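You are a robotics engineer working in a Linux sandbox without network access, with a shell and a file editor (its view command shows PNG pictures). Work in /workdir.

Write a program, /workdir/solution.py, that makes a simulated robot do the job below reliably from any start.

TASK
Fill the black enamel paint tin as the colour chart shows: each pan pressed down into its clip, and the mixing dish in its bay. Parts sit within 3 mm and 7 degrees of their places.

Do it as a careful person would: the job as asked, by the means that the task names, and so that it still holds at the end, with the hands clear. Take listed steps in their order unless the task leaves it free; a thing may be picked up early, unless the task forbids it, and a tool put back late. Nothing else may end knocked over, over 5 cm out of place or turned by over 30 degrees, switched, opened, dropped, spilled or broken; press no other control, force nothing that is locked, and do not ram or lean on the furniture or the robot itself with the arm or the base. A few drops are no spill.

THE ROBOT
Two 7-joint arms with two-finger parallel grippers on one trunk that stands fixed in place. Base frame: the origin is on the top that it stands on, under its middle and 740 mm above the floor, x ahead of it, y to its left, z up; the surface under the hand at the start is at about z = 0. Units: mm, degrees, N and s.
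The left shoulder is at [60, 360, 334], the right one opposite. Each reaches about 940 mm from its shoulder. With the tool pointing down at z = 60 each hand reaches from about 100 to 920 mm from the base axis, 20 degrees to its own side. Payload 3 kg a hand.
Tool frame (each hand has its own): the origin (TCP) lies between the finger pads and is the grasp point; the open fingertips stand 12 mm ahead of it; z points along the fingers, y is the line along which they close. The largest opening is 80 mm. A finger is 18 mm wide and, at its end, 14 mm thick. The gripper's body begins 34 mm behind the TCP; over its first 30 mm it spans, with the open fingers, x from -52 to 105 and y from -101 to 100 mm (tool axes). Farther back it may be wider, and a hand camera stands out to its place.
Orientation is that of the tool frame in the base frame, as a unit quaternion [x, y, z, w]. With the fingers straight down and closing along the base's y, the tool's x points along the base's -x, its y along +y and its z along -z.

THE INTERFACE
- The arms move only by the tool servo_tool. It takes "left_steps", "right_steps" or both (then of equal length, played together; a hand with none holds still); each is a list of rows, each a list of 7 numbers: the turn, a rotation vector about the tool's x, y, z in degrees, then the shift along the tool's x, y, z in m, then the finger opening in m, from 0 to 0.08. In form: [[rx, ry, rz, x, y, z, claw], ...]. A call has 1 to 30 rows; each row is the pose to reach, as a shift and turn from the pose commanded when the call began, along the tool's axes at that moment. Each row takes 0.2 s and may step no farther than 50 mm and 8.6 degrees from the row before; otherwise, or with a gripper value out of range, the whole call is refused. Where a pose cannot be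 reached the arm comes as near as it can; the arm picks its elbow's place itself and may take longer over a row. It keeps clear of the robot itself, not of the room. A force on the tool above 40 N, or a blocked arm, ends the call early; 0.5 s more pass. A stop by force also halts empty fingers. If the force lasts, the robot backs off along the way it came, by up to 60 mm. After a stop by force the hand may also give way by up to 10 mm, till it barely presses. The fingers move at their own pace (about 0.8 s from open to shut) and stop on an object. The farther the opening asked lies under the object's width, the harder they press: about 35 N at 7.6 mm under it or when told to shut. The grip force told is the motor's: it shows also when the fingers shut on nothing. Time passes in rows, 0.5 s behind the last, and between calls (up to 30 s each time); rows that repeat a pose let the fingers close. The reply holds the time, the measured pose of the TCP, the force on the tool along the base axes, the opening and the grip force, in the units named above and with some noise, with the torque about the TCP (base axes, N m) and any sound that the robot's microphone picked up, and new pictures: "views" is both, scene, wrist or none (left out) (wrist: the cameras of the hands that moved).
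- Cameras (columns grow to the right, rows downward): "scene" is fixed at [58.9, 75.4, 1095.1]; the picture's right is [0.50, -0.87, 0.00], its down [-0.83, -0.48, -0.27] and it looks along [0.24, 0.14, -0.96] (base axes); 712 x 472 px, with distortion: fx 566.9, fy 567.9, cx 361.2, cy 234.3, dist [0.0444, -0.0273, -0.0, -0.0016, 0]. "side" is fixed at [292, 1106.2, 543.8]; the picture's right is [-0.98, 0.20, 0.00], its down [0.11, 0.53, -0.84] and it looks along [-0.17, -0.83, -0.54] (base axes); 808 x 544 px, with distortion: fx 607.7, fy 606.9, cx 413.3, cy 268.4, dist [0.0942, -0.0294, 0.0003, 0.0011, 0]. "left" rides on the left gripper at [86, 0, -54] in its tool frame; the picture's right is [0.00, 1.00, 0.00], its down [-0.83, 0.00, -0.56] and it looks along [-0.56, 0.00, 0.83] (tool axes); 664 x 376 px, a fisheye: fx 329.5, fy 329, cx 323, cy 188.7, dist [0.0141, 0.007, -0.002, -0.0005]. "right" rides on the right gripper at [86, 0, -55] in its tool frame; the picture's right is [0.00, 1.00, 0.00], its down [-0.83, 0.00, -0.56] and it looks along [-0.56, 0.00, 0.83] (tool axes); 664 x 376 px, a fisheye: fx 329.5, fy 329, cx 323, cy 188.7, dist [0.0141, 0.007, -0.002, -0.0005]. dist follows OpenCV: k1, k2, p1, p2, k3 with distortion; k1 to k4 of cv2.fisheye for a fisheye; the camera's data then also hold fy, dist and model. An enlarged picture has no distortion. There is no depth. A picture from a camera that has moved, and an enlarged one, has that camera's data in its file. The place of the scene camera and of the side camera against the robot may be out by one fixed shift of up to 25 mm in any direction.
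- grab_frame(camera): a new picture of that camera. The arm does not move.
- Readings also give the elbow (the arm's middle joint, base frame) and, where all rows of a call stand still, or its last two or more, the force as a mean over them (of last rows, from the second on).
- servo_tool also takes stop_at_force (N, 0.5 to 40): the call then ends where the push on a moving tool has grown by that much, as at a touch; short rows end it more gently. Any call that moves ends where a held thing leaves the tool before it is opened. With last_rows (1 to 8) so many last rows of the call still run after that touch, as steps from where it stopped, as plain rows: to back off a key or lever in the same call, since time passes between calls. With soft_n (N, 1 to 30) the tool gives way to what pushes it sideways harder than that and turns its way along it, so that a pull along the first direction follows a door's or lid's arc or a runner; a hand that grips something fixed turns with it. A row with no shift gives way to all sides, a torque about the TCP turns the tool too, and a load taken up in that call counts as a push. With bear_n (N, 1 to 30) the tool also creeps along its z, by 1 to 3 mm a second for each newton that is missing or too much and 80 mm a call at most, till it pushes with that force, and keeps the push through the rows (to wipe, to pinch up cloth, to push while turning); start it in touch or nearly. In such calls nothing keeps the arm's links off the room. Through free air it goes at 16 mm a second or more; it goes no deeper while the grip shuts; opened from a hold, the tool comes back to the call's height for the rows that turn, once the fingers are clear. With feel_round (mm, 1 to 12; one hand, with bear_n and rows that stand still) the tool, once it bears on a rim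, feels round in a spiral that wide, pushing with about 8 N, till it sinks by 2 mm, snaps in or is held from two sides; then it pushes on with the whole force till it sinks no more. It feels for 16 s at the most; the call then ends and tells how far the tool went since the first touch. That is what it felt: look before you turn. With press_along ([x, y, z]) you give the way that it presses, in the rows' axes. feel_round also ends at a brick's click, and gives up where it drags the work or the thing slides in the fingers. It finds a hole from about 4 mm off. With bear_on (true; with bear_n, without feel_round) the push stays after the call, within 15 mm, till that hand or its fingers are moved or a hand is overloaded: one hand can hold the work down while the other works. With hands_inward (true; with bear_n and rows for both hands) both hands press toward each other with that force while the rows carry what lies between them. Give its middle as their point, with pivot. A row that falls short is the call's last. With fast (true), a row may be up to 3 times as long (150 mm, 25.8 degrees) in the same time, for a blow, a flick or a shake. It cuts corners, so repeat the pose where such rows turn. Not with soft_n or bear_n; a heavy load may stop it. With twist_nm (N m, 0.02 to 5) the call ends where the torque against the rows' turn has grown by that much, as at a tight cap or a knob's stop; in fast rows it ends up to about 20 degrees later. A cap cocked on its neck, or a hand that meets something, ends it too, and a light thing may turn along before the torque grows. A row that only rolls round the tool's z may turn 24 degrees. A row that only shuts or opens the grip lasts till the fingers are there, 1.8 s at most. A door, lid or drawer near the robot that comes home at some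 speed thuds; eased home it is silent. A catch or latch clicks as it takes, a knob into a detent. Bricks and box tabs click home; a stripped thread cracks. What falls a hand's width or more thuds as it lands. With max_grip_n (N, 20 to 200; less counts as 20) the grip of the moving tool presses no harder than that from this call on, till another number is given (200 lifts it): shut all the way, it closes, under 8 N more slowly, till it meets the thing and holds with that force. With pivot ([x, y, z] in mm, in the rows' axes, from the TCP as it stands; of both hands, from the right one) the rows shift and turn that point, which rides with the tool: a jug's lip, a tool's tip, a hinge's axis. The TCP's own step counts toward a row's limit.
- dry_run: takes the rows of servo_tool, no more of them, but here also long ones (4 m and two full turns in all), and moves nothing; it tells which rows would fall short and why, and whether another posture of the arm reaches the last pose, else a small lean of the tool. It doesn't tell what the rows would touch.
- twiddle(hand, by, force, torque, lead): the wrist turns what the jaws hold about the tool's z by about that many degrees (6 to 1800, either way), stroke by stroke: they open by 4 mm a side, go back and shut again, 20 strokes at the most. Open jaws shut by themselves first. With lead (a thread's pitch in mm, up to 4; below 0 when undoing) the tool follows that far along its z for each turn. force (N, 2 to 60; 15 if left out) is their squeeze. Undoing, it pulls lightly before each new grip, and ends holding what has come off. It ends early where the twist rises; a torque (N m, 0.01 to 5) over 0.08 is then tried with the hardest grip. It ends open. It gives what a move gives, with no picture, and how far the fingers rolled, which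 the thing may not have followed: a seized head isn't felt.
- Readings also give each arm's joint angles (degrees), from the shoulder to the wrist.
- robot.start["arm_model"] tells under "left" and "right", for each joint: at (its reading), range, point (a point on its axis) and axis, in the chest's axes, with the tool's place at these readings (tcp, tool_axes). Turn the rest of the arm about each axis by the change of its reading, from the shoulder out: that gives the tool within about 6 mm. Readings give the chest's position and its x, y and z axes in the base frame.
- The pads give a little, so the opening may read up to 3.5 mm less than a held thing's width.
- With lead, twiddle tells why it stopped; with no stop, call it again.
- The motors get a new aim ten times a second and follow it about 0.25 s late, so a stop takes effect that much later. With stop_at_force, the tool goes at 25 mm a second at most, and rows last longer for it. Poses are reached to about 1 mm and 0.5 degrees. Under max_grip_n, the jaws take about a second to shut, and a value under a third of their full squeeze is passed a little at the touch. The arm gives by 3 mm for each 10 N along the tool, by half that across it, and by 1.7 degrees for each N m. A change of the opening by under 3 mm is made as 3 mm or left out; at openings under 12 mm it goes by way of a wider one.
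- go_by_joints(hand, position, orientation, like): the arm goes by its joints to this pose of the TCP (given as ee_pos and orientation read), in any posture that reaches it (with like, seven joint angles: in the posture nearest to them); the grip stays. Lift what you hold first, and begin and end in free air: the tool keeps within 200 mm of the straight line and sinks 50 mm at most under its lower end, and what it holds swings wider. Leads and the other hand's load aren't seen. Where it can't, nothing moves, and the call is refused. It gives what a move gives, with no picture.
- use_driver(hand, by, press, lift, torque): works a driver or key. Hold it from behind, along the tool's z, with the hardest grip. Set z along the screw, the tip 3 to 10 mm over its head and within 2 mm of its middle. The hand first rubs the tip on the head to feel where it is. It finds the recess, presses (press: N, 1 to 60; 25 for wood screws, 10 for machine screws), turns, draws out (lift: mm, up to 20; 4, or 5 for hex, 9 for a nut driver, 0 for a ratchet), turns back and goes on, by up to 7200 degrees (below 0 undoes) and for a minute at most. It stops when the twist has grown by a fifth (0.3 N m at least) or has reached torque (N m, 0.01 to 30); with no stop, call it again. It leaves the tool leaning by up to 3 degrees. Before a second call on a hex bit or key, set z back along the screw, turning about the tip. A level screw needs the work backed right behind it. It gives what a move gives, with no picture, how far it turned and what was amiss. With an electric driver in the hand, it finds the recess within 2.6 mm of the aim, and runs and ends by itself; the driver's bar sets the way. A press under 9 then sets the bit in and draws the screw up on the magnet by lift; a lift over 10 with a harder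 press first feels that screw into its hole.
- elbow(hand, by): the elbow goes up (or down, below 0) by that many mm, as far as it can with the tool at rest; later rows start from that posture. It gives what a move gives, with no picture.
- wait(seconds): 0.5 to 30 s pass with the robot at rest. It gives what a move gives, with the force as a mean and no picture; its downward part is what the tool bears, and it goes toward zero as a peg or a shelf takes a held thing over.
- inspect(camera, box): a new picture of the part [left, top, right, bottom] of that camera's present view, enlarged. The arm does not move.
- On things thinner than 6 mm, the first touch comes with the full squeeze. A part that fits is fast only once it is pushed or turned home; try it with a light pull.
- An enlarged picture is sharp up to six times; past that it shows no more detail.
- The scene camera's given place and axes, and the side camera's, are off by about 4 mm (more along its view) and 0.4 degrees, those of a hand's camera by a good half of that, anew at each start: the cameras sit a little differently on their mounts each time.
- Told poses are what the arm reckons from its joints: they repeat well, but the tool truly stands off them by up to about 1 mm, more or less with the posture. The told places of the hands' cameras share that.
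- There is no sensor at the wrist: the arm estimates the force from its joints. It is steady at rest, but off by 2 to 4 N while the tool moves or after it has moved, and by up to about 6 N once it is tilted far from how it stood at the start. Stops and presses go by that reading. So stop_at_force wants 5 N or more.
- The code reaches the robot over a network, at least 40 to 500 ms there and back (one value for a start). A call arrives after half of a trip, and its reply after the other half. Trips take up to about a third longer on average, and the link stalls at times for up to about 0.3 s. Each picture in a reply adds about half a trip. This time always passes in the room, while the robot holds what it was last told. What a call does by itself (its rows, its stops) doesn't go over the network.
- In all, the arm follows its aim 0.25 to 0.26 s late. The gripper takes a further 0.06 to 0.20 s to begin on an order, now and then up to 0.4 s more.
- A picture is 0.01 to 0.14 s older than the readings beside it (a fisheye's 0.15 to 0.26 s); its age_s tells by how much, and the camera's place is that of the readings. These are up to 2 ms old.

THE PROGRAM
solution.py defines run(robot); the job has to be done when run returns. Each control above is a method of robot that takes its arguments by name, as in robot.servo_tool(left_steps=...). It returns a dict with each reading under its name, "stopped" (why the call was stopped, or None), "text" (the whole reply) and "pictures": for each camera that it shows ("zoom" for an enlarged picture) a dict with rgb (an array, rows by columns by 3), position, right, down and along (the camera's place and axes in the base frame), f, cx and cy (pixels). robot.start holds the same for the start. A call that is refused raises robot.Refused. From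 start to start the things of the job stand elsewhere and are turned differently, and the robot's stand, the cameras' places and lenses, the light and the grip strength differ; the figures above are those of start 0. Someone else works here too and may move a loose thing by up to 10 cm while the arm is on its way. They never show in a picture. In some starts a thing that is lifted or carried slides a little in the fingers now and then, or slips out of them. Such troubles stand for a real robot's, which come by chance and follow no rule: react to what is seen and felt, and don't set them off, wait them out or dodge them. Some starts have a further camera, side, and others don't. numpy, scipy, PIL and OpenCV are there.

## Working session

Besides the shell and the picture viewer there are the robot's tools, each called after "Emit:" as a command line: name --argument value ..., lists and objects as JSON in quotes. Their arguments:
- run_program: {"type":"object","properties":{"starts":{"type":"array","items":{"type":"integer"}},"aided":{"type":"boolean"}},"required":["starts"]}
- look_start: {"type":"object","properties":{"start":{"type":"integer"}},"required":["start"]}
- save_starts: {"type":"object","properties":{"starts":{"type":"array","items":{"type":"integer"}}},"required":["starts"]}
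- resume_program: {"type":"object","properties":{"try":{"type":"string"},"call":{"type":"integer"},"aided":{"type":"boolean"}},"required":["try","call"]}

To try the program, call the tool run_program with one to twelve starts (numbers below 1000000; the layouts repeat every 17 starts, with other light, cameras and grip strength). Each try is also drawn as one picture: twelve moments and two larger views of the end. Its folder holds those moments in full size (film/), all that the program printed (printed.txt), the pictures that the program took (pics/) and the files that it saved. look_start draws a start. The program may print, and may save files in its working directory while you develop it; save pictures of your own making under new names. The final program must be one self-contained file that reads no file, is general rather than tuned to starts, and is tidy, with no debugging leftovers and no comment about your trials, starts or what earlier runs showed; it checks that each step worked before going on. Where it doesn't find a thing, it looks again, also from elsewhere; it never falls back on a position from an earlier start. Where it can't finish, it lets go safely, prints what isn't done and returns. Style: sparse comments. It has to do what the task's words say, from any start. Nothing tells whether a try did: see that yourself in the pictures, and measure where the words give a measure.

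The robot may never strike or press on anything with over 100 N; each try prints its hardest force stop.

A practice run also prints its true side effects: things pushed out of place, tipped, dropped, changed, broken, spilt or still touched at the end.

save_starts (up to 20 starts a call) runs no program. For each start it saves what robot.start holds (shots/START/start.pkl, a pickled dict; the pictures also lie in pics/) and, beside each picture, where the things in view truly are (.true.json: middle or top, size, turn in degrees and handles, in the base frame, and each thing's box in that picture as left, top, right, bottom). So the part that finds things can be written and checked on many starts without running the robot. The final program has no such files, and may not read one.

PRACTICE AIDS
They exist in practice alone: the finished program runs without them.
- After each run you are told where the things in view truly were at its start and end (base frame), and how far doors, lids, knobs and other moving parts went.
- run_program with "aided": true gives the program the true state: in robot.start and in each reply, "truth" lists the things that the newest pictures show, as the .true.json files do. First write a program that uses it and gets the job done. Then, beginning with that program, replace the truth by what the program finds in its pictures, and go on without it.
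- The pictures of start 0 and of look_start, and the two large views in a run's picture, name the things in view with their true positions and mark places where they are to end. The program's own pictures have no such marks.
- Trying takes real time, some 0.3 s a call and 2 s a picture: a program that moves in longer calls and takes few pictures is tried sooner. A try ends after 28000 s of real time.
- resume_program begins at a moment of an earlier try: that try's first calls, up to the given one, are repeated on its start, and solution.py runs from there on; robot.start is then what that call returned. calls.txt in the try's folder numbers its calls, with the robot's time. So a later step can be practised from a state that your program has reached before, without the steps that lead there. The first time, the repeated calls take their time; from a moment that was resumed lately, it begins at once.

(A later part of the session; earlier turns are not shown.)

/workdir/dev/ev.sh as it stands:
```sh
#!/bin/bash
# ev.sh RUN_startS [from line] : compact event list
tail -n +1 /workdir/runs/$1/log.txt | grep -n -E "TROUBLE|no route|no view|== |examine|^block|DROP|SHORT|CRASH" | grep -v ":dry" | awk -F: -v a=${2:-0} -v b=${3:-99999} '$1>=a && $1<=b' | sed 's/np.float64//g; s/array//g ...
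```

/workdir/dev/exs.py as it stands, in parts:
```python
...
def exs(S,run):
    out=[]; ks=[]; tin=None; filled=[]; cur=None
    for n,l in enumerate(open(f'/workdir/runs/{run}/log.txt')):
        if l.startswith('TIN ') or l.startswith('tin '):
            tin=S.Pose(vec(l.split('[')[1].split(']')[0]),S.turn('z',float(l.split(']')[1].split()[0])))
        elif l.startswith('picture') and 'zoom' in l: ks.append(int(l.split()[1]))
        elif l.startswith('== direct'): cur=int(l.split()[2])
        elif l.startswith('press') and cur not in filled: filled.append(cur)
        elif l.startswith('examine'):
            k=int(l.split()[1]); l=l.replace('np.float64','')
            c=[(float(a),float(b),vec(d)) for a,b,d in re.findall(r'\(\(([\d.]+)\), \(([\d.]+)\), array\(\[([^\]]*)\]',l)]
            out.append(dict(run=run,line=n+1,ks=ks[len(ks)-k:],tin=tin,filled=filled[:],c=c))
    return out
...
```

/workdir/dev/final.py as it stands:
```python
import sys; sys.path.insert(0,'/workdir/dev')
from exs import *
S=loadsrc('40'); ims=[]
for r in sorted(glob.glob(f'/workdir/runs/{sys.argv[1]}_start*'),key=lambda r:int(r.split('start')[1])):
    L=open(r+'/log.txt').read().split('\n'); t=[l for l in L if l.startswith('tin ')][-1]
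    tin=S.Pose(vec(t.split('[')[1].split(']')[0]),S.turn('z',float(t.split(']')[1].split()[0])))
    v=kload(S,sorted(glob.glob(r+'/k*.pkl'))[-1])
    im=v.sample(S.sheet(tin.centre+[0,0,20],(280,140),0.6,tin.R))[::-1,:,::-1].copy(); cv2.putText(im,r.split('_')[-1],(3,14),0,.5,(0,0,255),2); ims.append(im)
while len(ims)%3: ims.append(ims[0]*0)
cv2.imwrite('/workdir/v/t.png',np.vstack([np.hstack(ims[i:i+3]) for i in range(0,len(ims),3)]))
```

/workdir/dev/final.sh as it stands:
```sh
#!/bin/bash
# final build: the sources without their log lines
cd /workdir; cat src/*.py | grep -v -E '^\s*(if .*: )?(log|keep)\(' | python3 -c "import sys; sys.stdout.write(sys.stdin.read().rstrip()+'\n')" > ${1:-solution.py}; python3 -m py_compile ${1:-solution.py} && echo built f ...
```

Emit:
run_program --starts '[137,140,142,146,149,151,152,155,156,164,165,167]'

```text
start 137: the program ran to its end; ended at 876 s after 619 calls; force stops 0; side effects: none; picture: runs/032_start137/film.png
truly, at the start (base frame, mm): black enamel paint tin middle [310.0, 163.0, 11.0], turned -87.0 degrees; lemon watercolour pan middle [239.0, 487.0, 12.0], turned 144.0 degrees; orange watercolour pan middle [325.0, 447.0, 6.0], turned -82.0 degrees; scarlet watercolour pan middle [324.0, -33.0, 12.0], turned 146.0 degrees; rose watercolour pan middle [387.0, 419.0, 6.0], turned 94.0 degrees; violet watercolour pan middle [338.0, -261.0, 6.0], turned -116.0 degrees; cobalt watercolour pan middle [260.0, -268.0, 6.0], turned 32.0 degrees; sky watercolour pan middle [538.0, -36.0, 6.0], turned -130.0 degrees; teal watercolour pan middle [359.0, 569.0, 6.0], turned -137.0 degrees; lime watercolour pan middle [177.0, 396.0, 12.0], turned -26.0 degrees; forest watercolour pan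 middle [232.0, -128.0, 12.0], turned 17.0 degrees; ochre watercolour pan middle [236.0, 435.0, 12.0], turned -61.0 degrees; sienna watercolour pan middle [335.0, 403.0, 6.0], turned 79.0 degrees; maroon watercolour pan middle [122.0, 54.0, 6.0], turned -56.0 degrees; grey watercolour pan middle [196.0, 240.0, 6.0], turned -109.0 degrees; black watercolour pan middle [158.0, -205.0, 6.0], turned -12.0 degrees
truly, at the end (base frame, mm): black enamel paint tin middle [310.0, 163.0, 11.0], turned -87.0 degrees; lemon watercolour pan middle [331.0, 272.0, 14.0], turned 93.0 degrees; orange watercolour pan middle [332.0, 250.0, 14.0], turned -87.0 degrees; scarlet watercolour pan middle [333.0, 227.0, 14.0], turned 93.0 degrees; rose watercolour pan middle [334.0, 205.0, 14.0], turned -87.0 degrees; violet watercolour pan middle [335.0, 183.0, 14.0], turned -87.0 degrees; cobalt watercolour pan middle [336.0, 160.0, 14.0], turned 93.0 degrees; sky watercolour pan middle [337.0, 137.0, 14.0], turned -87.0 degrees; teal watercolour pan middle [338.0, 115.0, 14.0], turned -87.0 degrees; lime watercolour pan middle [281.0, 270.0, 14.0], turned -87.0 degrees; forest watercolour pan middle [282.0, 248.0, 14.0], turned 93.0 degrees; ochre watercolour pan middle [283.0, 226.0, 14.0], turned -87.0 degrees; sienna watercolour pan middle [283.0, 203.0, 14.0], turned 93.0 degrees; maroon watercolour pan middle [284.0, 181.0, 14.0], turned 93.0 degrees; grey watercolour pan middle [285.0, 158.0, 14.0], turned -87.0 degrees; black watercolour pan middle [286.0, 136.0, 14.0], turned -87.0 degrees
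A step failed (there is no room for the fingers); looking again.
The tin is filled as the chart shows.

start 140: the program ran to its end; ended at 931 s after 570 calls; force stops 0; side effects: none; picture: runs/032_start140/film.png
truly, at the start (base frame, mm): black enamel paint tin middle [363.0, 17.0, 11.0], turned 7.0 degrees; lemon watercolour pan middle [477.0, 325.0, 6.0], turned 1.0 degrees; orange watercolour pan middle [110.0, 222.0, 6.0], turned -52.0 degrees; scarlet watercolour pan middle [310.0, -278.0, 12.0], turned 83.0 degrees; rose watercolour pan middle [397.0, 467.0, 6.0], turned 24.0 degrees; violet watercolour pan middle [369.0, -392.0, 6.0], turned 174.0 degrees; cobalt watercolour pan middle [243.0, -180.0, 12.0], turned -93.0 degrees; sky watercolour pan middle [469.0, -130.0, 6.0], turned -107.0 degrees; teal watercolour pan middle [317.0, 238.0, 12.0], turned -179.0 degrees; lime watercolour pan middle [264.0, 344.0, 12.0], turned -45.0 degrees; forest watercolour pan middle [178.0, -153.0, 6.0], turned 6.0 degrees; ochre watercolour pan middle [423.0, 312.0, 6.0], turned -150.0 degrees; sienna watercolour pan middle [410.0, 387.0, 6.0], turned -40.0 degrees; maroon watercolour pan middle [319.0, -229.0, 12.0], turned 17.0 degrees; grey watercolour pan middle [250.0, 492.0, 6.0], turned 81.0 degrees; black watercolour pan middle [147.0, 145.0, 6.0], turned -111.0 degrees
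truly, at the end (base frame, mm): black enamel paint tin middle [363.0, 18.0, 11.0], turned 6.0 degrees; lemon watercolour pan middle [252.0, 30.0, 14.0], turned 6.0 degrees; orange watercolour pan middle [275.0, 33.0, 14.0], turned 6.0 degrees; scarlet watercolour pan middle [297.0, 36.0, 14.0], turned -174.0 degrees; rose watercolour pan middle [320.0, 38.0, 14.0], turned -174.0 degrees; violet watercolour pan middle [341.0, 40.0, 14.0], turned -174.0 degrees; cobalt watercolour pan middle [364.0, 43.0, 14.0], turned 6.0 degrees; sky watercolour pan middle [386.0, 46.0, 14.0], turned 6.0 degrees; teal watercolour pan middle [409.0, 48.0, 14.0], turned -174.0 degrees; lime watercolour pan middle [258.0, -19.0, 14.0], turned 6.0 degrees; forest watercolour pan middle [280.0, -17.0, 14.0], turned 6.0 degrees; ochre watercolour pan middle [303.0, -14.0, 14.0], turned -174.0 degrees; sienna watercolour pan middle [325.0, -12.0, 14.0], turned 6.0 degrees; maroon watercolour pan middle [347.0, -9.0, 14.0], turned 6.0 degrees; grey watercolour pan middle [370.0, -7.0, 14.0], turned 6.0 degrees; black watercolour pan middle [391.0, -4.0, 14.0], turned -174.0 degrees
A step failed (there is no room for the fingers); looking again.
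A step failed (there is no room for the fingers); looking again.
A step failed (there is no room for the fingers); looking again.
The tin is filled as the chart shows.

start 142: the program ran to its end; ended at 860 s after 540 calls; force stops 0; side effects: none; picture: runs/032_start142/film.png
truly, at the start (base frame, mm): black enamel paint tin middle [300.0, 202.0, 11.0], turned 165.0 degrees; lemon watercolour pan middle [406.0, 564.0, 6.0], turned 149.0 degrees; orange watercolour pan middle [419.0, 501.0, 6.0], turned 90.0 degrees; scarlet watercolour pan middle [283.0, -100.0, 12.0], turned 1.0 degrees; rose watercolour pan middle [339.0, 548.0, 6.0], turned -84.0 degrees; violet watercolour pan middle [252.0, -155.0, 12.0], turned 35.0 degrees; cobalt watercolour pan middle [362.0, -269.0, 6.0], turned -171.0 degrees; sky watercolour pan middle [158.0, -244.0, 6.0], turned -176.0 degrees; teal watercolour pan middle [249.0, 563.0, 6.0], turned 5.0 degrees; lime watercolour pan middle [121.0, 519.0, 6.0], turned 52.0 degrees; forest watercolour pan middle [181.0, -101.0, 6.0], turned 177.0 degrees; ochre watercolour pan middle [290.0, 500.0, 12.0], turned -165.0 degrees; sienna watercolour pan middle [419.0, 387.0, 6.0], turned -124.0 degrees; maroon watercolour pan middle [95.0, -145.0, 6.0], turned -156.0 degrees; grey watercolour pan middle [477.0, 303.0, 6.0], turned 20.0 degrees; black watercolour pan middle [467.0, 58.0, 6.0], turned 66.0 degrees
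truly, at the end (base frame, mm): black enamel paint tin middle [300.0, 202.0, 11.0], turned 165.0 degrees; lemon watercolour pan middle [398.0, 150.0, 14.0], turned 165.0 degrees; orange watercolour pan middle [377.0, 156.0, 14.0], turned -15.0 degrees; scarlet watercolour pan middle [356.0, 161.0, 14.0], turned -15.0 degrees; rose watercolour pan middle [334.0, 167.0, 14.0], turned 165.0 degrees; violet watercolour pan middle [312.0, 173.0, 14.0], turned 165.0 degrees; cobalt watercolour pan middle [290.0, 179.0, 14.0], turned 165.0 degrees; sky watercolour pan middle [268.0, 185.0, 14.0], turned 165.0 degrees; teal watercolour pan middle [247.0, 190.0, 14.0], turned -15.0 degrees; lime watercolour pan middle [412.0, 198.0, 14.0], turned -15.0 degrees; forest watercolour pan middle [390.0, 204.0, 14.0], turned 165.0 degrees; ochre watercolour pan middle [369.0, 210.0, 14.0], turned 165.0 degrees; sienna watercolour pan middle [347.0, 216.0, 14.0], turned 165.0 degrees; maroon watercolour pan middle [325.0, 221.0, 14.0], turned 165.0 degrees; grey watercolour pan middle [303.0, 227.0, 14.0], turned -15.0 degrees; black watercolour pan middle [282.0, 233.0, 14.0], turned 165.0 degrees
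A step failed (the part is not where it was); looking again.
The tin is filled as the chart shows.

start 146: the program ran to its end; ended at 817 s after 584 calls; force stops 0; side effects: none; picture: runs/032_start146/film.png
truly, at the start (base frame, mm): black enamel paint tin middle [296.0, 261.0, 11.0], turned -94.0 degrees; lemon watercolour pan middle [447.0, 469.0, 6.0], turned 104.0 degrees; orange watercolour pan middle [437.0, 591.0, 6.0], turned 45.0 degrees; scarlet watercolour pan middle [497.0, 94.0, 6.0], turned -66.0 degrees; rose watercolour pan middle [186.0, 605.0, 6.0], turned 114.0 degrees; violet watercolour pan middle [305.0, -187.0, 6.0], turned 157.0 degrees; cobalt watercolour pan middle [196.0, -145.0, 6.0], turned -36.0 degrees; sky watercolour pan middle [184.0, 205.0, 6.0], turned -21.0 degrees; teal watercolour pan middle [313.0, 550.0, 12.0], turned -118.0 degrees; lime watercolour pan middle [248.0, 570.0, 12.0], turned 8.0 degrees; forest watercolour pan middle [90.0, -41.0, 6.0], turned 35.0 degrees; ochre watercolour pan middle [294.0, 475.0, 12.0], turned 83.0 degrees; sienna watercolour pan middle [360.0, 571.0, 6.0], turned -1.0 degrees; maroon watercolour pan middle [462.0, -70.0, 6.0], turned 158.0 degrees; grey watercolour pan middle [284.0, 675.0, 6.0], turned 83.0 degrees; black watercolour pan middle [257.0, -127.0, 6.0], turned -159.0 degrees
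truly, at the end (base frame, mm): black enamel paint tin middle [297.0, 261.0, 11.0], turned -94.0 degrees; lemon watercolour pan middle [329.0, 368.0, 14.0], turned 86.0 degrees; orange watercolour pan middle [328.0, 346.0, 14.0], turned 86.0 degrees; scarlet watercolour pan middle [326.0, 323.0, 14.0], turned -94.0 degrees; rose watercolour pan middle [324.0, 300.0, 14.0], turned 86.0 degrees; violet watercolour pan middle [323.0, 278.0, 14.0], turned -94.0 degrees; cobalt watercolour pan middle [321.0, 256.0, 14.0], turned 86.0 degrees; sky watercolour pan middle [320.0, 233.0, 14.0], turned 86.0 degrees; teal watercolour pan middle [318.0, 211.0, 14.0], turned 86.0 degrees; lime watercolour pan middle [279.0, 371.0, 14.0], turned 86.0 degrees; forest watercolour pan middle [278.0, 349.0, 14.0], turned -94.0 degrees; ochre watercolour pan middle [276.0, 326.0, 14.0], turned 86.0 degrees; sienna watercolour pan middle [274.0, 304.0, 14.0], turned -94.0 degrees; maroon watercolour pan middle [273.0, 282.0, 14.0], turned -94.0 degrees; grey watercolour pan middle [271.0, 258.0, 14.0], turned 86.0 degrees; black watercolour pan middle [270.0, 237.0, 14.0], turned 86.0 degrees
A step failed (the fingers did not close on the part); looking again.
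The tin is filled as the chart shows.

start 149: the program ran to its end; ended at 833 s after 551 calls; force stops 0; side effects: none; picture: runs/032_start149/film.png
truly, at the start (base frame, mm): black enamel paint tin middle [280.0, 147.0, 11.0], turned -90.0 degrees; lemon watercolour pan middle [372.0, 324.0, 6.0], turned -160.0 degrees; orange watercolour pan middle [383.0, 468.0, 6.0], turned 99.0 degrees; scarlet watercolour pan middle [91.0, -122.0, 6.0], turned -175.0 degrees; rose watercolour pan middle [244.0, 410.0, 12.0], turned -31.0 degrees; violet watercolour pan middle [389.0, -266.0, 6.0], turned 125.0 degrees; cobalt watercolour pan middle [303.0, -108.0, 12.0], turned 72.0 degrees; sky watercolour pan middle [179.0, -264.0, 6.0], turned 170.0 degrees; teal watercolour pan middle [259.0, 573.0, 6.0], turned -101.0 degrees; lime watercolour pan middle [434.0, 373.0, 6.0], turned 171.0 degrees; forest watercolour pan middle [256.0, -25.0, 12.0], turned -7.0 degrees; ochre watercolour pan middle [331.0, 549.0, 6.0], turned 9.0 degrees; sienna watercolour pan middle [107.0, 214.0, 6.0], turned 99.0 degrees; maroon watercolour pan middle [247.0, -133.0, 12.0], turned 0.0 degrees; grey watercolour pan middle [254.0, 351.0, 12.0], turned -64.0 degrees; black watercolour pan middle [73.0, -178.0, 6.0], turned -148.0 degrees
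truly, at the end (base frame, mm): black enamel paint tin middle [281.0, 147.0, 11.0], turned -90.0 degrees; lemon watercolour pan middle [305.0, 256.0, 14.0], turned -90.0 degrees; orange watercolour pan middle [305.0, 234.0, 14.0], turned -90.0 degrees; scarlet watercolour pan middle [305.0, 211.0, 14.0], turned 90.0 degrees; rose watercolour pan middle [305.0, 189.0, 14.0], turned -90.0 degrees; violet watercolour pan middle [305.0, 166.0, 14.0], turned -90.0 degrees; cobalt watercolour pan middle [306.0, 144.0, 14.0], turned 90.0 degrees; sky watercolour pan middle [306.0, 121.0, 14.0], turned 90.0 degrees; teal watercolour pan middle [306.0, 99.0, 14.0], turned 90.0 degrees; lime watercolour pan middle [255.0, 256.0, 14.0], turned -90.0 degrees; forest watercolour pan middle [255.0, 234.0, 14.0], turned 90.0 degrees; ochre watercolour pan middle [255.0, 210.0, 14.0], turned 90.0 degrees; sienna watercolour pan middle [255.0, 188.0, 14.0], turned 90.0 degrees; maroon watercolour pan middle [255.0, 166.0, 14.0], turned -90.0 degrees; grey watercolour pan middle [256.0, 143.0, 14.0], turned -90.0 degrees; black watercolour pan middle [256.0, 121.0, 14.0], turned 90.0 degrees
A step failed (the part is not where it was); looking again.
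A step failed (the left hand was stopped: stopped in row 1 (left hand): the held thing left the tool; the commanded pose is now the measured one); looking again.
The tin is filled as the chart shows.

start 151: the program ran to its end; ended at 762 s after 553 calls; force stops 0; side effects: none; picture: runs/032_start151/film.png
truly, at the start (base frame, mm): black enamel paint tin middle [359.0, 200.0, 11.0], turned 164.0 degrees; lemon watercolour pan middle [122.0, 250.0, 6.0], turned -140.0 degrees; orange watercolour pan middle [150.0, 202.0, 6.0], turned -109.0 degrees; scarlet watercolour pan middle [261.0, -283.0, 6.0], turned 116.0 degrees; rose watercolour pan middle [287.0, 571.0, 6.0], turned 35.0 degrees; violet watercolour pan middle [383.0, -216.0, 6.0], turned 82.0 degrees; cobalt watercolour pan middle [484.0, -45.0, 6.0], turned 164.0 degrees; sky watercolour pan middle [361.0, -266.0, 6.0], turned 20.0 degrees; teal watercolour pan middle [142.0, 108.0, 6.0], turned -39.0 degrees; lime watercolour pan middle [467.0, 388.0, 6.0], turned 144.0 degrees; forest watercolour pan middle [148.0, -26.0, 6.0], turned -144.0 degrees; ochre watercolour pan middle [145.0, 541.0, 6.0], turned -90.0 degrees; sienna watercolour pan middle [81.0, 576.0, 6.0], turned -152.0 degrees; maroon watercolour pan middle [237.0, 8.0, 6.0], turned -93.0 degrees; grey watercolour pan middle [449.0, 488.0, 6.0], turned -103.0 degrees; black watercolour pan middle [83.0, -153.0, 6.0], turned -145.0 degrees
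truly, at the end (base frame, mm): black enamel paint tin middle [360.0, 201.0, 11.0], turned 164.0 degrees; lemon watercolour pan middle [457.0, 146.0, 14.0], turned 164.0 degrees; orange watercolour pan middle [435.0, 153.0, 14.0], turned 164.0 degrees; scarlet watercolour pan middle [414.0, 159.0, 14.0], turned 164.0 degrees; rose watercolour pan middle [392.0, 165.0, 14.0], turned -16.0 degrees; violet watercolour pan middle [370.0, 172.0, 14.0], turned -16.0 degrees; cobalt watercolour pan middle [349.0, 178.0, 14.0], turned 164.0 degrees; sky watercolour pan middle [327.0, 184.0, 14.0], turned -16.0 degrees; teal watercolour pan middle [306.0, 190.0, 14.0], turned -16.0 degrees; lime watercolour pan middle [470.0, 195.0, 14.0], turned 164.0 degrees; forest watercolour pan middle [449.0, 201.0, 14.0], turned -16.0 degrees; ochre watercolour pan middle [427.0, 207.0, 14.0], turned 164.0 degrees; sienna watercolour pan middle [406.0, 213.0, 14.0], turned 164.0 degrees; maroon watercolour pan middle [384.0, 220.0, 14.0], turned 164.0 degrees; grey watercolour pan middle [363.0, 226.0, 14.0], turned 164.0 degrees; black watercolour pan middle [341.0, 232.0, 14.0], turned 164.0 degrees
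A step failed (there is no way to get there); looking again.
The tin is filled as the chart shows.

start 152: the program ran to its end; ended at 754 s after 537 calls; force stops 2, the hardest at 40 N; side effects: none; picture: runs/032_start152/film.png
truly, at the start (base frame, mm): black enamel paint tin middle [361.0, 123.0, 11.0], turned -3.0 degrees; lemon watercolour pan middle [217.0, 337.0, 12.0], turned -116.0 degrees; orange watercolour pan middle [330.0, 586.0, 6.0], turned 25.0 degrees; scarlet watercolour pan middle [270.0, -178.0, 12.0], turned 7.0 degrees; rose watercolour pan middle [472.0, 387.0, 6.0], turned 9.0 degrees; violet watercolour pan middle [409.0, -261.0, 6.0], turned -46.0 degrees; cobalt watercolour pan middle [350.0, -299.0, 6.0], turned -147.0 degrees; sky watercolour pan middle [459.0, -37.0, 6.0], turned 71.0 degrees; teal watercolour pan middle [371.0, 357.0, 6.0], turned 101.0 degrees; lime watercolour pan middle [261.0, 384.0, 12.0], turned -121.0 degrees; forest watercolour pan middle [101.0, -194.0, 6.0], turned -144.0 degrees; ochre watercolour pan middle [397.0, 493.0, 6.0], turned 121.0 degrees; sienna watercolour pan middle [254.0, 545.0, 6.0], turned -105.0 degrees; maroon watercolour pan middle [103.0, 56.0, 6.0], turned -158.0 degrees; grey watercolour pan middle [229.0, 491.0, 6.0], turned 116.0 degrees; black watercolour pan middle [268.0, -104.0, 12.0], turned -3.0 degrees
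truly, at the end (base frame, mm): black enamel paint tin middle [361.0, 123.0, 11.0], turned -3.0 degrees; lemon watercolour pan middle [255.0, 154.0, 14.0], turned 177.0 degrees; orange watercolour pan middle [277.0, 153.0, 14.0], turned 177.0 degrees; scarlet watercolour pan middle [299.0, 151.0, 14.0], turned -3.0 degrees; rose watercolour pan middle [321.0, 150.0, 14.0], turned -3.0 degrees; violet watercolour pan middle [345.0, 149.0, 14.0], turned 177.0 degrees; cobalt watercolour pan middle [367.0, 148.0, 14.0], turned -3.0 degrees; sky watercolour pan middle [389.0, 147.0, 14.0], turned 177.0 degrees; teal watercolour pan middle [412.0, 146.0, 14.0], turned 177.0 degrees; lime watercolour pan middle [252.0, 104.0, 14.0], turned 177.0 degrees; forest watercolour pan middle [274.0, 103.0, 14.0], turned 177.0 degrees; ochre watercolour pan middle [297.0, 101.0, 14.0], turned 177.0 degrees; sienna watercolour pan middle [320.0, 100.0, 14.0], turned 177.0 degrees; maroon watercolour pan middle [341.0, 99.0, 14.0], turned 177.0 degrees; grey watercolour pan middle [365.0, 98.0, 14.0], turned -3.0 degrees; black watercolour pan middle [386.0, 97.0, 14.0], turned -3.0 degrees
A step failed (the part is not where it was); looking again.
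The tin is filled as the chart shows.

start 155: the program ran to its end; ended at 967 s after 610 calls; force stops 1, the hardest at 40 N; side effects: none; picture: runs/032_start155/film.png
truly, at the start (base frame, mm): black enamel paint tin middle [273.0, 160.0, 11.0], turned -89.0 degrees; lemon watercolour pan middle [401.0, 548.0, 6.0], turned 1.0 degrees; orange watercolour pan middle [76.0, 468.0, 6.0], turned -76.0 degrees; scarlet watercolour pan middle [263.0, -131.0, 12.0], turned 26.0 degrees; rose watercolour pan middle [236.0, 499.0, 12.0], turned -103.0 degrees; violet watercolour pan middle [84.0, 104.0, 6.0], turned -73.0 degrees; cobalt watercolour pan middle [288.0, -55.0, 12.0], turned 151.0 degrees; sky watercolour pan middle [246.0, -24.0, 12.0], turned -95.0 degrees; teal watercolour pan middle [158.0, 102.0, 6.0], turned 9.0 degrees; lime watercolour pan middle [409.0, 342.0, 6.0], turned -137.0 degrees; forest watercolour pan middle [79.0, 36.0, 6.0], turned 87.0 degrees; ochre watercolour pan middle [113.0, 237.0, 6.0], turned -6.0 degrees; sienna watercolour pan middle [408.0, 400.0, 6.0], turned -10.0 degrees; maroon watercolour pan middle [180.0, -224.0, 6.0], turned -166.0 degrees; grey watercolour pan middle [305.0, 568.0, 6.0], turned -79.0 degrees; black watercolour pan middle [85.0, -49.0, 6.0], turned -37.0 degrees
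truly, at the end (base frame, mm): black enamel paint tin middle [274.0, 160.0, 11.0], turned -89.0 degrees; lemon watercolour pan middle [297.0, 269.0, 14.0], turned 91.0 degrees; orange watercolour pan middle [297.0, 245.0, 14.0], turned 91.0 degrees; scarlet watercolour pan middle [298.0, 224.0, 14.0], turned 91.0 degrees; rose watercolour pan middle [298.0, 200.0, 14.0], turned 91.0 degrees; violet watercolour pan middle [298.0, 178.0, 14.0], turned -89.0 degrees; cobalt watercolour pan middle [299.0, 155.0, 14.0], turned 91.0 degrees; sky watercolour pan middle [299.0, 133.0, 14.0], turned -89.0 degrees; teal watercolour pan middle [300.0, 111.0, 14.0], turned -89.0 degrees; lime watercolour pan middle [247.0, 267.0, 14.0], turned -89.0 degrees; forest watercolour pan middle [247.0, 245.0, 14.0], turned 91.0 degrees; ochre watercolour pan middle [248.0, 223.0, 14.0], turned 91.0 degrees; sienna watercolour pan middle [248.0, 200.0, 14.0], turned -89.0 degrees; maroon watercolour pan middle [248.0, 177.0, 14.0], turned 91.0 degrees; grey watercolour pan middle [249.0, 155.0, 14.0], turned -89.0 degrees; black watercolour pan middle [249.0, 132.0, 14.0], turned -89.0 degrees
A step failed (there is no room for the fingers); looking again.
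The tin is filled as the chart shows.

start 156: the program ran to its end; ended at 1051 s after 622 calls; force stops 0; side effects: none; picture: runs/032_start156/film.png
truly, at the start (base frame, mm): black enamel paint tin middle [314.0, 67.0, 11.0], turned -168.0 degrees; lemon watercolour pan middle [449.0, 229.0, 6.0], turned -123.0 degrees; orange watercolour pan middle [441.0, 460.0, 6.0], turned -3.0 degrees; scarlet watercolour pan middle [315.0, -329.0, 6.0], turned -34.0 degrees; rose watercolour pan middle [513.0, 351.0, 6.0], turned -62.0 degrees; violet watercolour pan middle [440.0, -179.0, 6.0], turned 8.0 degrees; cobalt watercolour pan middle [404.0, -319.0, 6.0], turned -113.0 degrees; sky watercolour pan middle [296.0, -238.0, 12.0], turned -29.0 degrees; teal watercolour pan middle [252.0, 334.0, 12.0], turned 70.0 degrees; lime watercolour pan middle [164.0, 442.0, 6.0], turned -43.0 degrees; forest watercolour pan middle [293.0, -161.0, 12.0], turned -167.0 degrees; ochre watercolour pan middle [265.0, 489.0, 6.0], turned 80.0 degrees; sienna watercolour pan middle [351.0, 348.0, 12.0], turned -11.0 degrees; maroon watercolour pan middle [108.0, -103.0, 6.0], turned -152.0 degrees; grey watercolour pan middle [189.0, 387.0, 6.0], turned 140.0 degrees; black watercolour pan middle [169.0, -69.0, 6.0], turned 42.0 degrees
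truly, at the end (base frame, mm): black enamel paint tin middle [314.0, 67.0, 11.0], turned -168.0 degrees; lemon watercolour pan middle [425.0, 65.0, 14.0], turned 12.0 degrees; orange watercolour pan middle [403.0, 61.0, 14.0], turned 12.0 degrees; scarlet watercolour pan middle [381.0, 56.0, 14.0], turned -168.0 degrees; rose watercolour pan middle [360.0, 51.0, 14.0], turned -168.0 degrees; violet watercolour pan middle [338.0, 46.0, 14.0], turned -168.0 degrees; cobalt watercolour pan middle [316.0, 42.0, 14.0], turned -168.0 degrees; sky watercolour pan middle [294.0, 37.0, 14.0], turned 12.0 degrees; teal watercolour pan middle [272.0, 32.0, 14.0], turned 12.0 degrees; lime watercolour pan middle [414.0, 114.0, 14.0], turned -168.0 degrees; forest watercolour pan middle [393.0, 110.0, 14.0], turned -168.0 degrees; ochre watercolour pan middle [371.0, 105.0, 14.0], turned 12.0 degrees; sienna watercolour pan middle [349.0, 100.0, 14.0], turned 12.0 degrees; maroon watercolour pan middle [327.0, 95.0, 14.0], turned -168.0 degrees; grey watercolour pan middle [305.0, 91.0, 14.0], turned -168.0 degrees; black watercolour pan middle [283.0, 86.0, 14.0], turned -168.0 degrees
The tin is filled as the chart shows.

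start 164: the program ran to its end; ended at 1161 s after 689 calls; force stops 0; side effects: none; picture: runs/032_start164/film.png
truly, at the start (base frame, mm): black enamel paint tin middle [295.0, 62.0, 11.0], turned -92.0 degrees; lemon watercolour pan middle [139.0, 433.0, 6.0], turned -9.0 degrees; orange watercolour pan middle [466.0, 318.0, 6.0], turned -41.0 degrees; scarlet watercolour pan middle [344.0, -287.0, 12.0], turned -18.0 degrees; rose watercolour pan middle [387.0, 304.0, 6.0], turned 131.0 degrees; violet watercolour pan middle [442.0, -172.0, 6.0], turned 31.0 degrees; cobalt watercolour pan middle [249.0, -221.0, 12.0], turned 28.0 degrees; sky watercolour pan middle [300.0, -367.0, 6.0], turned 139.0 degrees; teal watercolour pan middle [247.0, 323.0, 12.0], turned -13.0 degrees; lime watercolour pan middle [269.0, 477.0, 6.0], turned 129.0 degrees; forest watercolour pan middle [181.0, 110.0, 6.0], turned 122.0 degrees; ochre watercolour pan middle [279.0, 248.0, 12.0], turned -94.0 degrees; sienna watercolour pan middle [78.0, 141.0, 6.0], turned 118.0 degrees; maroon watercolour pan middle [453.0, -107.0, 6.0], turned 78.0 degrees; grey watercolour pan middle [391.0, 249.0, 6.0], turned 150.0 degrees; black watercolour pan middle [225.0, -406.0, 6.0], turned -5.0 degrees
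truly, at the end (base frame, mm): black enamel paint tin middle [295.0, 62.0, 11.0], turned -92.0 degrees; lemon watercolour pan middle [323.0, 169.0, 14.0], turned -92.0 degrees; orange watercolour pan middle [323.0, 147.0, 14.0], turned -92.0 degrees; scarlet watercolour pan middle [322.0, 124.0, 14.0], turned -92.0 degrees; rose watercolour pan middle [321.0, 102.0, 14.0], turned 88.0 degrees; violet watercolour pan middle [320.0, 80.0, 14.0], turned 88.0 degrees; cobalt watercolour pan middle [320.0, 57.0, 14.0], turned 88.0 degrees; sky watercolour pan middle [319.0, 35.0, 14.0], turned 88.0 degrees; teal watercolour pan middle [318.0, 12.0, 14.0], turned -92.0 degrees; lime watercolour pan middle [273.0, 171.0, 14.0], turned 88.0 degrees; forest watercolour pan middle [272.0, 149.0, 14.0], turned 88.0 degrees; ochre watercolour pan middle [272.0, 127.0, 14.0], turned -92.0 degrees; sienna watercolour pan middle [271.0, 104.0, 14.0], turned 88.0 degrees; maroon watercolour pan middle [270.0, 81.0, 14.0], turned 88.0 degrees; grey watercolour pan middle [269.0, 59.0, 14.0], turned 88.0 degrees; black watercolour pan middle [269.0, 37.0, 14.0], turned -92.0 degrees
A step failed (the part is not down in its place); looking again.
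A step failed (the hand did not get to the part); looking again.
A step failed (the part is not where it was); looking again.
A step failed (the right hand was stopped: stopped in row 3 (right hand): the held thing left the tool; the commanded pose is now the measured one); looking again.
The tin is filled as the chart shows.

start 165: the program ran to its end; ended at 970 s after 604 calls; force stops 0; side effects: none; picture: runs/032_start165/film.png
truly, at the start (base frame, mm): black enamel paint tin middle [279.0, 264.0, 11.0], turned -84.0 degrees; lemon watercolour pan middle [171.0, 358.0, 6.0], turned -160.0 degrees; orange watercolour pan middle [225.0, 457.0, 12.0], turned -15.0 degrees; scarlet watercolour pan middle [76.0, -63.0, 6.0], turned 154.0 degrees; rose watercolour pan middle [78.0, 637.0, 6.0], turned 52.0 degrees; violet watercolour pan middle [482.0, 70.0, 6.0], turned 24.0 degrees; cobalt watercolour pan middle [346.0, -173.0, 6.0], turned -91.0 degrees; sky watercolour pan middle [197.0, -164.0, 6.0], turned -10.0 degrees; teal watercolour pan middle [389.0, 556.0, 6.0], turned -2.0 degrees; lime watercolour pan middle [238.0, 556.0, 12.0], turned -35.0 degrees; forest watercolour pan middle [36.0, 231.0, 6.0], turned 82.0 degrees; ochre watercolour pan middle [321.0, 464.0, 12.0], turned -13.0 degrees; sienna watercolour pan middle [293.0, 691.0, 6.0], turned 100.0 degrees; maroon watercolour pan middle [526.0, 87.0, 6.0], turned 178.0 degrees; grey watercolour pan middle [374.0, 628.0, 6.0], turned 171.0 degrees; black watercolour pan middle [275.0, -199.0, 6.0], turned -78.0 degrees
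truly, at the end (base frame, mm): black enamel paint tin middle [278.0, 264.0, 11.0], turned -84.0 degrees; lemon watercolour pan middle [291.0, 375.0, 14.0], turned 96.0 degrees; orange watercolour pan middle [294.0, 352.0, 14.0], turned -84.0 degrees; scarlet watercolour pan middle [296.0, 331.0, 14.0], turned 96.0 degrees; rose watercolour pan middle [299.0, 307.0, 14.0], turned -84.0 degrees; violet watercolour pan middle [301.0, 285.0, 14.0], turned 96.0 degrees; cobalt watercolour pan middle [304.0, 263.0, 14.0], turned 96.0 degrees; sky watercolour pan middle [306.0, 241.0, 14.0], turned 96.0 degrees; teal watercolour pan middle [309.0, 218.0, 14.0], turned -84.0 degrees; lime watercolour pan middle [241.0, 369.0, 14.0], turned -84.0 degrees; forest watercolour pan middle [244.0, 347.0, 14.0], turned -84.0 degrees; ochre watercolour pan middle [246.0, 324.0, 14.0], turned -84.0 degrees; sienna watercolour pan middle [249.0, 303.0, 14.0], turned -84.0 degrees; maroon watercolour pan middle [251.0, 280.0, 14.0], turned 96.0 degrees; grey watercolour pan middle [254.0, 257.0, 14.0], turned 96.0 degrees; black watercolour pan middle [257.0, 235.0, 14.0], turned 96.0 degrees
The tin is filled as the chart shows.

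start 167: the program ran to its end; ended at 1000 s after 611 calls; force stops 2, the hardest at 40 N; side effects: none; picture: runs/032_start167/film.png
truly, at the start (base frame, mm): black enamel paint tin middle [292.0, 357.0, 11.0], turned -78.0 degrees; lemon watercolour pan middle [164.0, 286.0, 6.0], turned 176.0 degrees; orange watercolour pan middle [393.0, 590.0, 6.0], turned -109.0 degrees; scarlet watercolour pan middle [444.0, 129.0, 6.0], turned 1.0 degrees; rose watercolour pan middle [394.0, 541.0, 6.0], turned -81.0 degrees; violet watercolour pan middle [574.0, 79.0, 6.0], turned -54.0 degrees; cobalt watercolour pan middle [277.0, -37.0, 6.0], turned -8.0 degrees; sky watercolour pan middle [326.0, 31.0, 12.0], turned -112.0 degrees; teal watercolour pan middle [353.0, 763.0, 6.0], turned 18.0 degrees; lime watercolour pan middle [130.0, 544.0, 6.0], turned -82.0 degrees; forest watercolour pan middle [336.0, 177.0, 12.0], turned 75.0 degrees; ochre watercolour pan middle [431.0, 648.0, 6.0], turned 140.0 degrees; sienna watercolour pan middle [322.0, 632.0, 12.0], turned -164.0 degrees; maroon watercolour pan middle [246.0, 163.0, 12.0], turned -101.0 degrees; grey watercolour pan middle [22.0, 696.0, 6.0], turned -84.0 degrees; black watercolour pan middle [401.0, -50.0, 6.0], turned -123.0 degrees
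truly, at the end (base frame, mm): black enamel paint tin middle [293.0, 359.0, 11.0], turned -78.0 degrees; lemon watercolour pan middle [294.0, 471.0, 14.0], turned -78.0 degrees; orange watercolour pan middle [299.0, 449.0, 14.0], turned -78.0 degrees; scarlet watercolour pan middle [303.0, 427.0, 14.0], turned -78.0 degrees; rose watercolour pan middle [308.0, 405.0, 14.0], turned -78.0 degrees; violet watercolour pan middle [313.0, 383.0, 14.0], turned -78.0 degrees; cobalt watercolour pan middle [318.0, 360.0, 14.0], turned 102.0 degrees; sky watercolour pan middle [323.0, 339.0, 14.0], turned -78.0 degrees; teal watercolour pan middle [328.0, 316.0, 14.0], turned 102.0 degrees; lime watercolour pan middle [245.0, 459.0, 14.0], turned -78.0 degrees; forest watercolour pan middle [250.0, 437.0, 14.0], turned -78.0 degrees; ochre watercolour pan middle [255.0, 415.0, 14.0], turned -78.0 degrees; sienna watercolour pan middle [259.0, 393.0, 14.0], turned -78.0 degrees; maroon watercolour pan middle [264.0, 371.0, 14.0], turned 102.0 degrees; grey watercolour pan middle [269.0, 350.0, 14.0], turned 102.0 degrees; black watercolour pan middle [274.0, 328.0, 14.0], turned -78.0 degrees
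A step failed (there is no way to get there); looking again.
A step failed (the part is not where it was); looking again.
The tin is filled as the chart shows.
```

```bash
cd /workdir; dev/ev.sh 032_start164 | tr '|' '\n' | grep -B1 -A8 "not down" | tr '\n' '|'; echo; n=$(grep -n "not down" runs/032_start164/log.txt | cut -d: -f1); sed -n "$((n-24)),$((n))p" runs/032_start164/log.txt | sed 's/ q [-0-9 ]* F/ F/' | cut -c1-90; grep -h -B1 -A1 "passed its limit" runs/032_start*/log.txt | sed 's/ q [-0-9 ]* F/ F/' | cut -c1-90; python3 dev/final.py 032
```

```text
434:== direct 8 left s180l40 24 [269.4 476.5 0 ]|466:T the part is not down in its place |485:ex 3 [271 170 10] 0.9, 19, [271, 170, 10]|486:== stage None right s-30l50 42 [270.8 170.4 10 ] [160 150 0]|495:T the hand did not get to the part |513:block 1.44 19.0 [270 170 10]|514:block 0.76 19.0 [268 38 12]|515:block 0.92 12.0 [268 172 4]|516:ex 3 [271 171 10] 1.44, 19, [272, 171, 11]|517:== stage None right s180l0 13 [272 170.6 11.2] [160 150 0]|
    599.5 l [269.2 475.3  33.5] w 33.6 F [0.5, -1.2, -0.1]  
    601.8 l [268.9 475.9  21.8] w 33.6 F [0.2, -0.5, 0.4]  
there [ 0.06  0.08 -0.13]
    602.9 l [268.9 475.9  21.8] w 29.1 F [0.2, -0.6, 0.5]  
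picture 86 left zoom
    605.1 l [269.  475.7  35.9] w 29.1 F [-0.6, -0.3, -2.0]  
    606.5 l [280.6 460.6  56.1] w 29.1 F [0.1, 0.9, -1.2]  
    608.8 l [317.6 367.3  56.9] w 28.8 F [0.9, 0.5, -1.0]  
    610.8 l [316.5 259.4  58.5] w 28.8 F [1.2, -1.1, -0.8]  
    612.8 l [272.9 150.9  64.7] w 28.8 F [1.7, 0.3, -0.5]  
picture 87 left zoom
held 0.0 0.77 0.77 
picture 88 left zoom
tin [294.17  62.87   0.  ] -91.86 21 0.71
    616.0 l [272.5 170.2  47. ] w 28.8 F [0.1, -0.8, 0.3]  
    620.1 l [272.8 169.8  30. ] w 28.8 F [0.0, -0.5, 2.2] stopped in row 17 (left hand): t
seat 8 [ 0.2  -0.23  0.07]
    621.9 l [272.8 169.8  29.9] w 34.8 F [0.2, -0.6, 1.8]  
    623.4 l [272.8 170.1  42. ] w 34.8 F [-0.1, -0.2, -1.9]  
    624.6 l [272.8 170.1  41.9] w 15.9 F [-0.2, -0.2, -1.9]  
    625.6 l [272.8 169.9  44.6] w 15.9 F [-0.9, -0.4, -1.8]  
    628.6 l [272.8 170.1  40.9] w 15.9 F [0.4, -0.7, 1.5] stopped in row 11 (left hand): t
press 15 [ 0.19 -0.53  5.77]
    629.7 l [272.7 170.2  44. ] w 15.9 F [0.6, -0.1, -1.2]  
TROUBLE the part is not down in its place 
press 15 [-1.11  0.4   0.12]
    156.0 l [313.5 151.3  33.9] w 16.0 F [0.4, 0.1, 0.6] stopped in row 2 (left hand): the
    157.6 l [315.1 150.6  42.8] w 16.0 F [-0.8, 0.4, 1.8]  
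--
    436.5 r [258.4 103.   42.4] w 16.0 F [-2.3, 0.3, -2.1]  
    439.9 r [258.1 103.   33.7] w 16.0 F [-2.0, -0.8, 0.1] stopped in row 14 (right hand):
press 15 [-0.22  0.16  0.12]
--
    169.3 l [299.4 139.2  43.1] w 15.9 F [0.0, -3.1, -0.7]  
    172.4 l [299.5 139.3  33.9] w 15.9 F [0.8, -4.9, -1.4] stopped in row 13 (left hand): 
press 15 [ 0.05 -0.26  0.32]
--
seat 16 [0.25 0.44 2.8 ]
    141.0 r [311.6 381.4  26.6] w 29.1 F [-0.4, -1.3, 0.9] stopped in row 17 (right hand):
seat 26 [ 0.55  0.54 -0.4 ]
--
    506.6 l [327.6 318.2  44.5] w 15.9 F [-0.5, -0.9, -1.7]  
    510.1 l [326.7 318.3  35.1] w 15.9 F [0.4, -0.3, 0.3] stopped in row 15 (left hand): t
press 15 [-0.29 -0.15  0.03]
```

View /workdir/v/t.png

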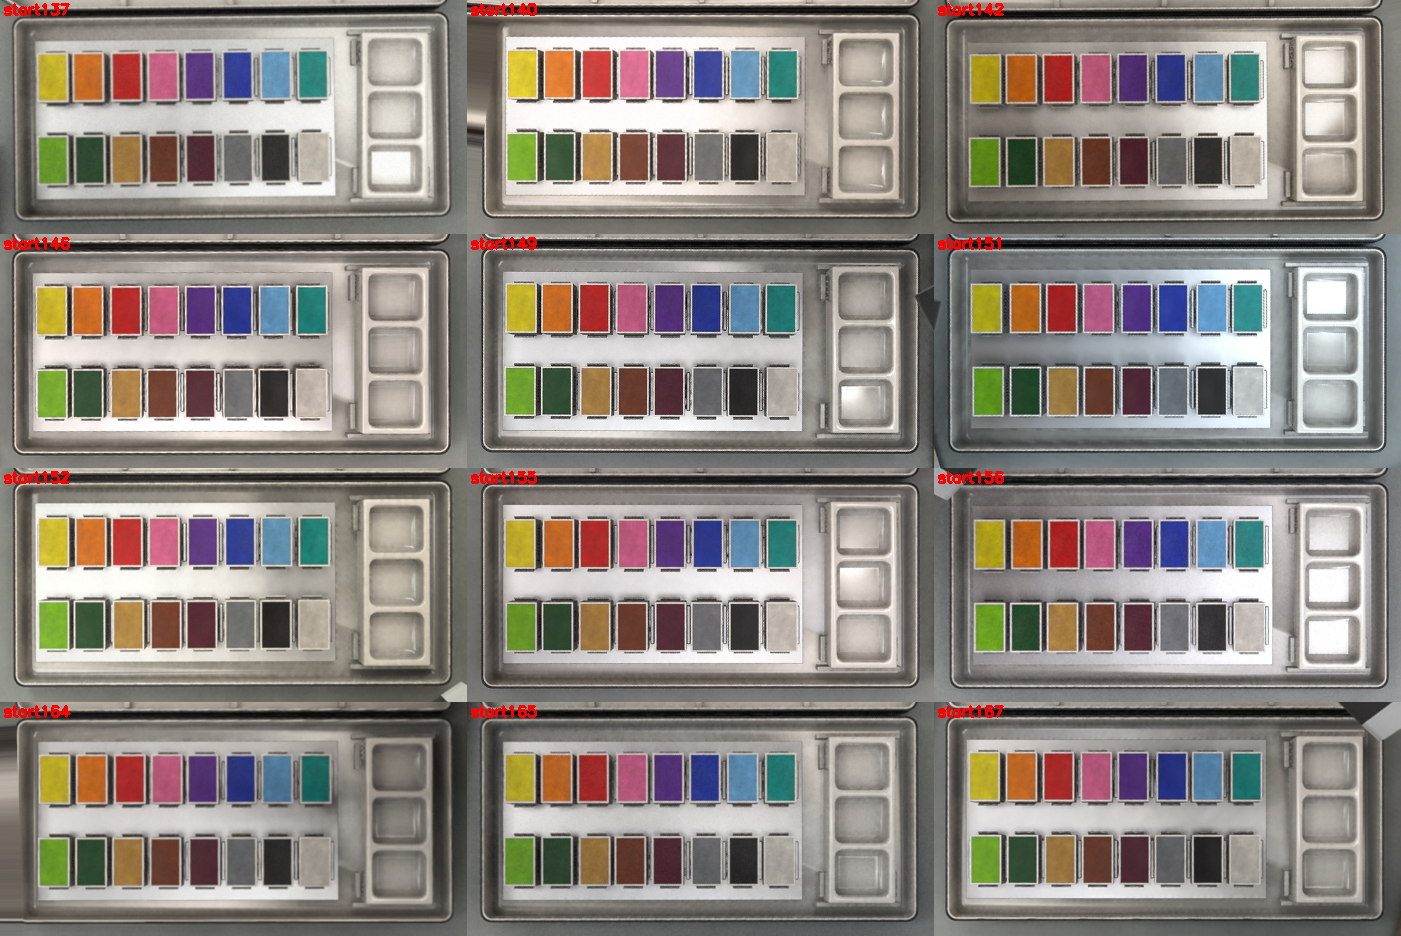

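```bash
cd /workdir && for s in 148 133 136 138 139 141; do grep -E "^== |TROUBLE" runs/031_start$s/log.txt | awk '{printf "%s ", ($1=="TROUBLE")?"T":$2}'; echo; done; grep -h -E "^== (stage|slide)" runs/03[02]_start*/log.txt | grep -E "lean=5[05], shift=(2.5|5.5|7.5|8.0|11|13)|np.float64|slide" | sed 's/np.float64//; s/, depth.*0)//' | cut -c1-110; dev/final.sh; awk 'length>120' solution.py | wc -l; grep -n -E "log\(|keep\(|pickle|traceback|open\(" solution.py; wc -l solution.py; python3 -m pyflakes solution.py 2>&1 | head; sed -n 1,40p solution.py
```

```text
edge edge edge edge direct direct direct T stage direct direct T stage direct direct direct T stage direct 
edge edge edge direct direct direct T stage direct direct direct T stage direct direct 
edge edge edge edge direct direct T direct direct T stage direct direct direct T stage direct direct T stage T stage direct 
edge edge edge edge direct direct direct T stage direct direct T stage T stage direct direct T stage T stage direct direct T stage direct 
edge edge direct direct direct T stage direct T stage direct direct direct T stage direct direct 
edge edge T edge edge T direct direct direct T stage direct direct direct T stage T stage direct direct T stage direct 
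== slide 0 right Touch(spin=110, lean=30, roll=-12, shift=3.5) 19 [164.9 287.1   0. ] [180. 286.   0.]
== slide 6 left Touch(spin=195, lean=0, roll=0, shift=0) 3 [449.7  95.3   0. ] [455.  81.   0.]
== slide 10 right Touch(spin=160, lean=40, roll=12, shift=0) 21 [112.1 238.3   0. ] [124. 229.   0.]
== slide 1 left Touch(spin=0, lean=40, roll=12, shift=0) 44 [ 76.1 468.8   0. ] [168. 518.   0.]
== slide 13 right Touch(spin=200, lean=30, roll=-12, shift=0) 19 [189.  386.8  -0. ] [200. 377.  -0.]
== slide 15 left Touch(spin=320, lean=40, roll=-12, shift=0) 22 [  84.5 -238.5    0. ] [  84. -224.    0.]
== slide 13 right Touch(spin=210, lean=30, roll=12, shift=0) 16 [182.2 314.2   0. ] [193. 304.   0.]
== slide 3 left Touch(spin=345, lean=40, roll=0, shift=0) 18 [179.7 508.4   0. ] [167. 516.   0.]
== slide 14 left Touch(spin=270, lean=40, roll=12, shift=0) 27 [ 225.8 -407.7    0. ] [ 229. -378.    0.]
== slide 0 right Touch(spin=310, lean=40, roll=-12, shift=3.5) 26 [172.1 359.9   0. ] [185. 286.   0.]
== slide 0 right Touch(spin=110, lean=30, roll=-12, shift=3.5) 19 [166.2 287.3   0. ] [181. 286.   0.]
== slide 8 right Touch(spin=190, lean=40, roll=-12, shift=0) 21 [176.6 396.7   6. ] [189. 405.   6.]
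== slide 2 left Touch(spin=320, lean=30, roll=12, shift=0) 19 [ 10.4 -77.3   0. ] [  77. -111.    0.]
== slide 10 right Touch(spin=160, lean=30, roll=12, shift=3.5) 18 [111.7 237.4   0. ] [124. 229.   0.]
== slide 1 left Touch(spin=0, lean=40, roll=12, shift=0) 45 [ 76.1 468.4   0. ] [168. 517.   0.]
== slide 13 right Touch(spin=200, lean=30, roll=-12, shift=0) 19 [188.3 387.    0. ] [200. 377.   0.]
== slide 15 left Touch(spin=320, lean=40, roll=-12, shift=0) 22 [  85.  -239.4    0. ] [  85. -224.    0.]
== stage None right Grasp(spin=-30, lean=50, shift=(2.5) 42 [270.8 170.4  10. ] [160. 150.   0.]
== slide 14 left Touch(spin=270, lean=30, roll=12, shift=0) 27 [ 225.1 -405.5    0. ] [ 228. -376.    0.]
== slide 0 left Touch(spin=210, lean=40, roll=-12, shift=3.5) 46 [139.7 431.8   0. ] [221. 366.   0.]
== stage 0 left Grasp(spin=270, lean=55, shift=(13.0) 41 [146.5 424.7   0. ] [260. 290.   0.]
== slide 0 right Touch(spin=310, lean=40, roll=-12, shift=0) 29 [171.9 357.9   0. ] [185. 284.   0.]
== slide 9 right Touch(spin=220, lean=30, roll=12, shift=3.5) 24 [ 37.  232.5   0. ] [ 28. 221.   0.]
== slide 0 right Touch(spin=110, lean=30, roll=-12, shift=3.5) 20 [164.  285.7   0. ] [179. 285.   0.]
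built final
0
706:        uneven = [np.abs(np.log(top / np.median(top))).clip(max=0.15).mean() for top in tops if len(top) > 100]
735:    light = cv2.GaussianBlur(np.log(view.sample(points).sum(2) + 30.0), (0, 0), 1.5)
771:        warmth = np.log(colour[..., 0] / colour[..., 2])
773:        strip &= warmth > np.log(np.median((view.rgb[..., 0] + 12.0) / (view.rgb[..., 2] + 12.0))) + 0.2
792:            slope *= ndimage.minimum_filter(np.log((image[..., 0] + 12) / (image[..., 2] + 12)), 5) < 0.25
1944 solution.py
python3.13: No module named pyflakes
"""Fills the paint tin as the colour chart shows. Units: mm, degrees, N; all places in the base frame."""
from collections import Counter
from contextlib import suppress
from copy import copy
from dataclasses import dataclass, replace
from itertools import islice, product

import cv2
import numpy as np
from scipy import fft, ndimage
from scipy.optimize import linear_sum_assignment
from scipy.spatial import ConvexHull
from scipy.spatial.transform import Rotation

UP = np.array([0.0, 0.0, 1.0])


def turn(axis, angle):
    return Rotation.from_euler(axis, angle, degrees=True).as_matrix()


def pointing_down(yaw, lean=0.0, roll=0.0):
    """Tool axes that close along yaw + 90; a positive lean lifts the hand's camera."""
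    return turn('z', yaw) @ np.diag([-1.0, 1.0, -1.0]) @ turn('y', lean) @ turn('x', roll)


def yaw_of(R):
    return np.degrees(np.arctan2(R[1, 0], R[0, 0]))


def wrap(angle, period=360.0):
    return (angle + period / 2) % period - period / 2


def norm(v):
    return np.linalg.norm(v, axis=-1)


# ---------------------------------------------------------------- the robot's shape and reach
```

```bash
cd /workdir && cp solution.py /tmp/final_033.py && cp -r src /tmp/src_033
```

```text
(no output)
```

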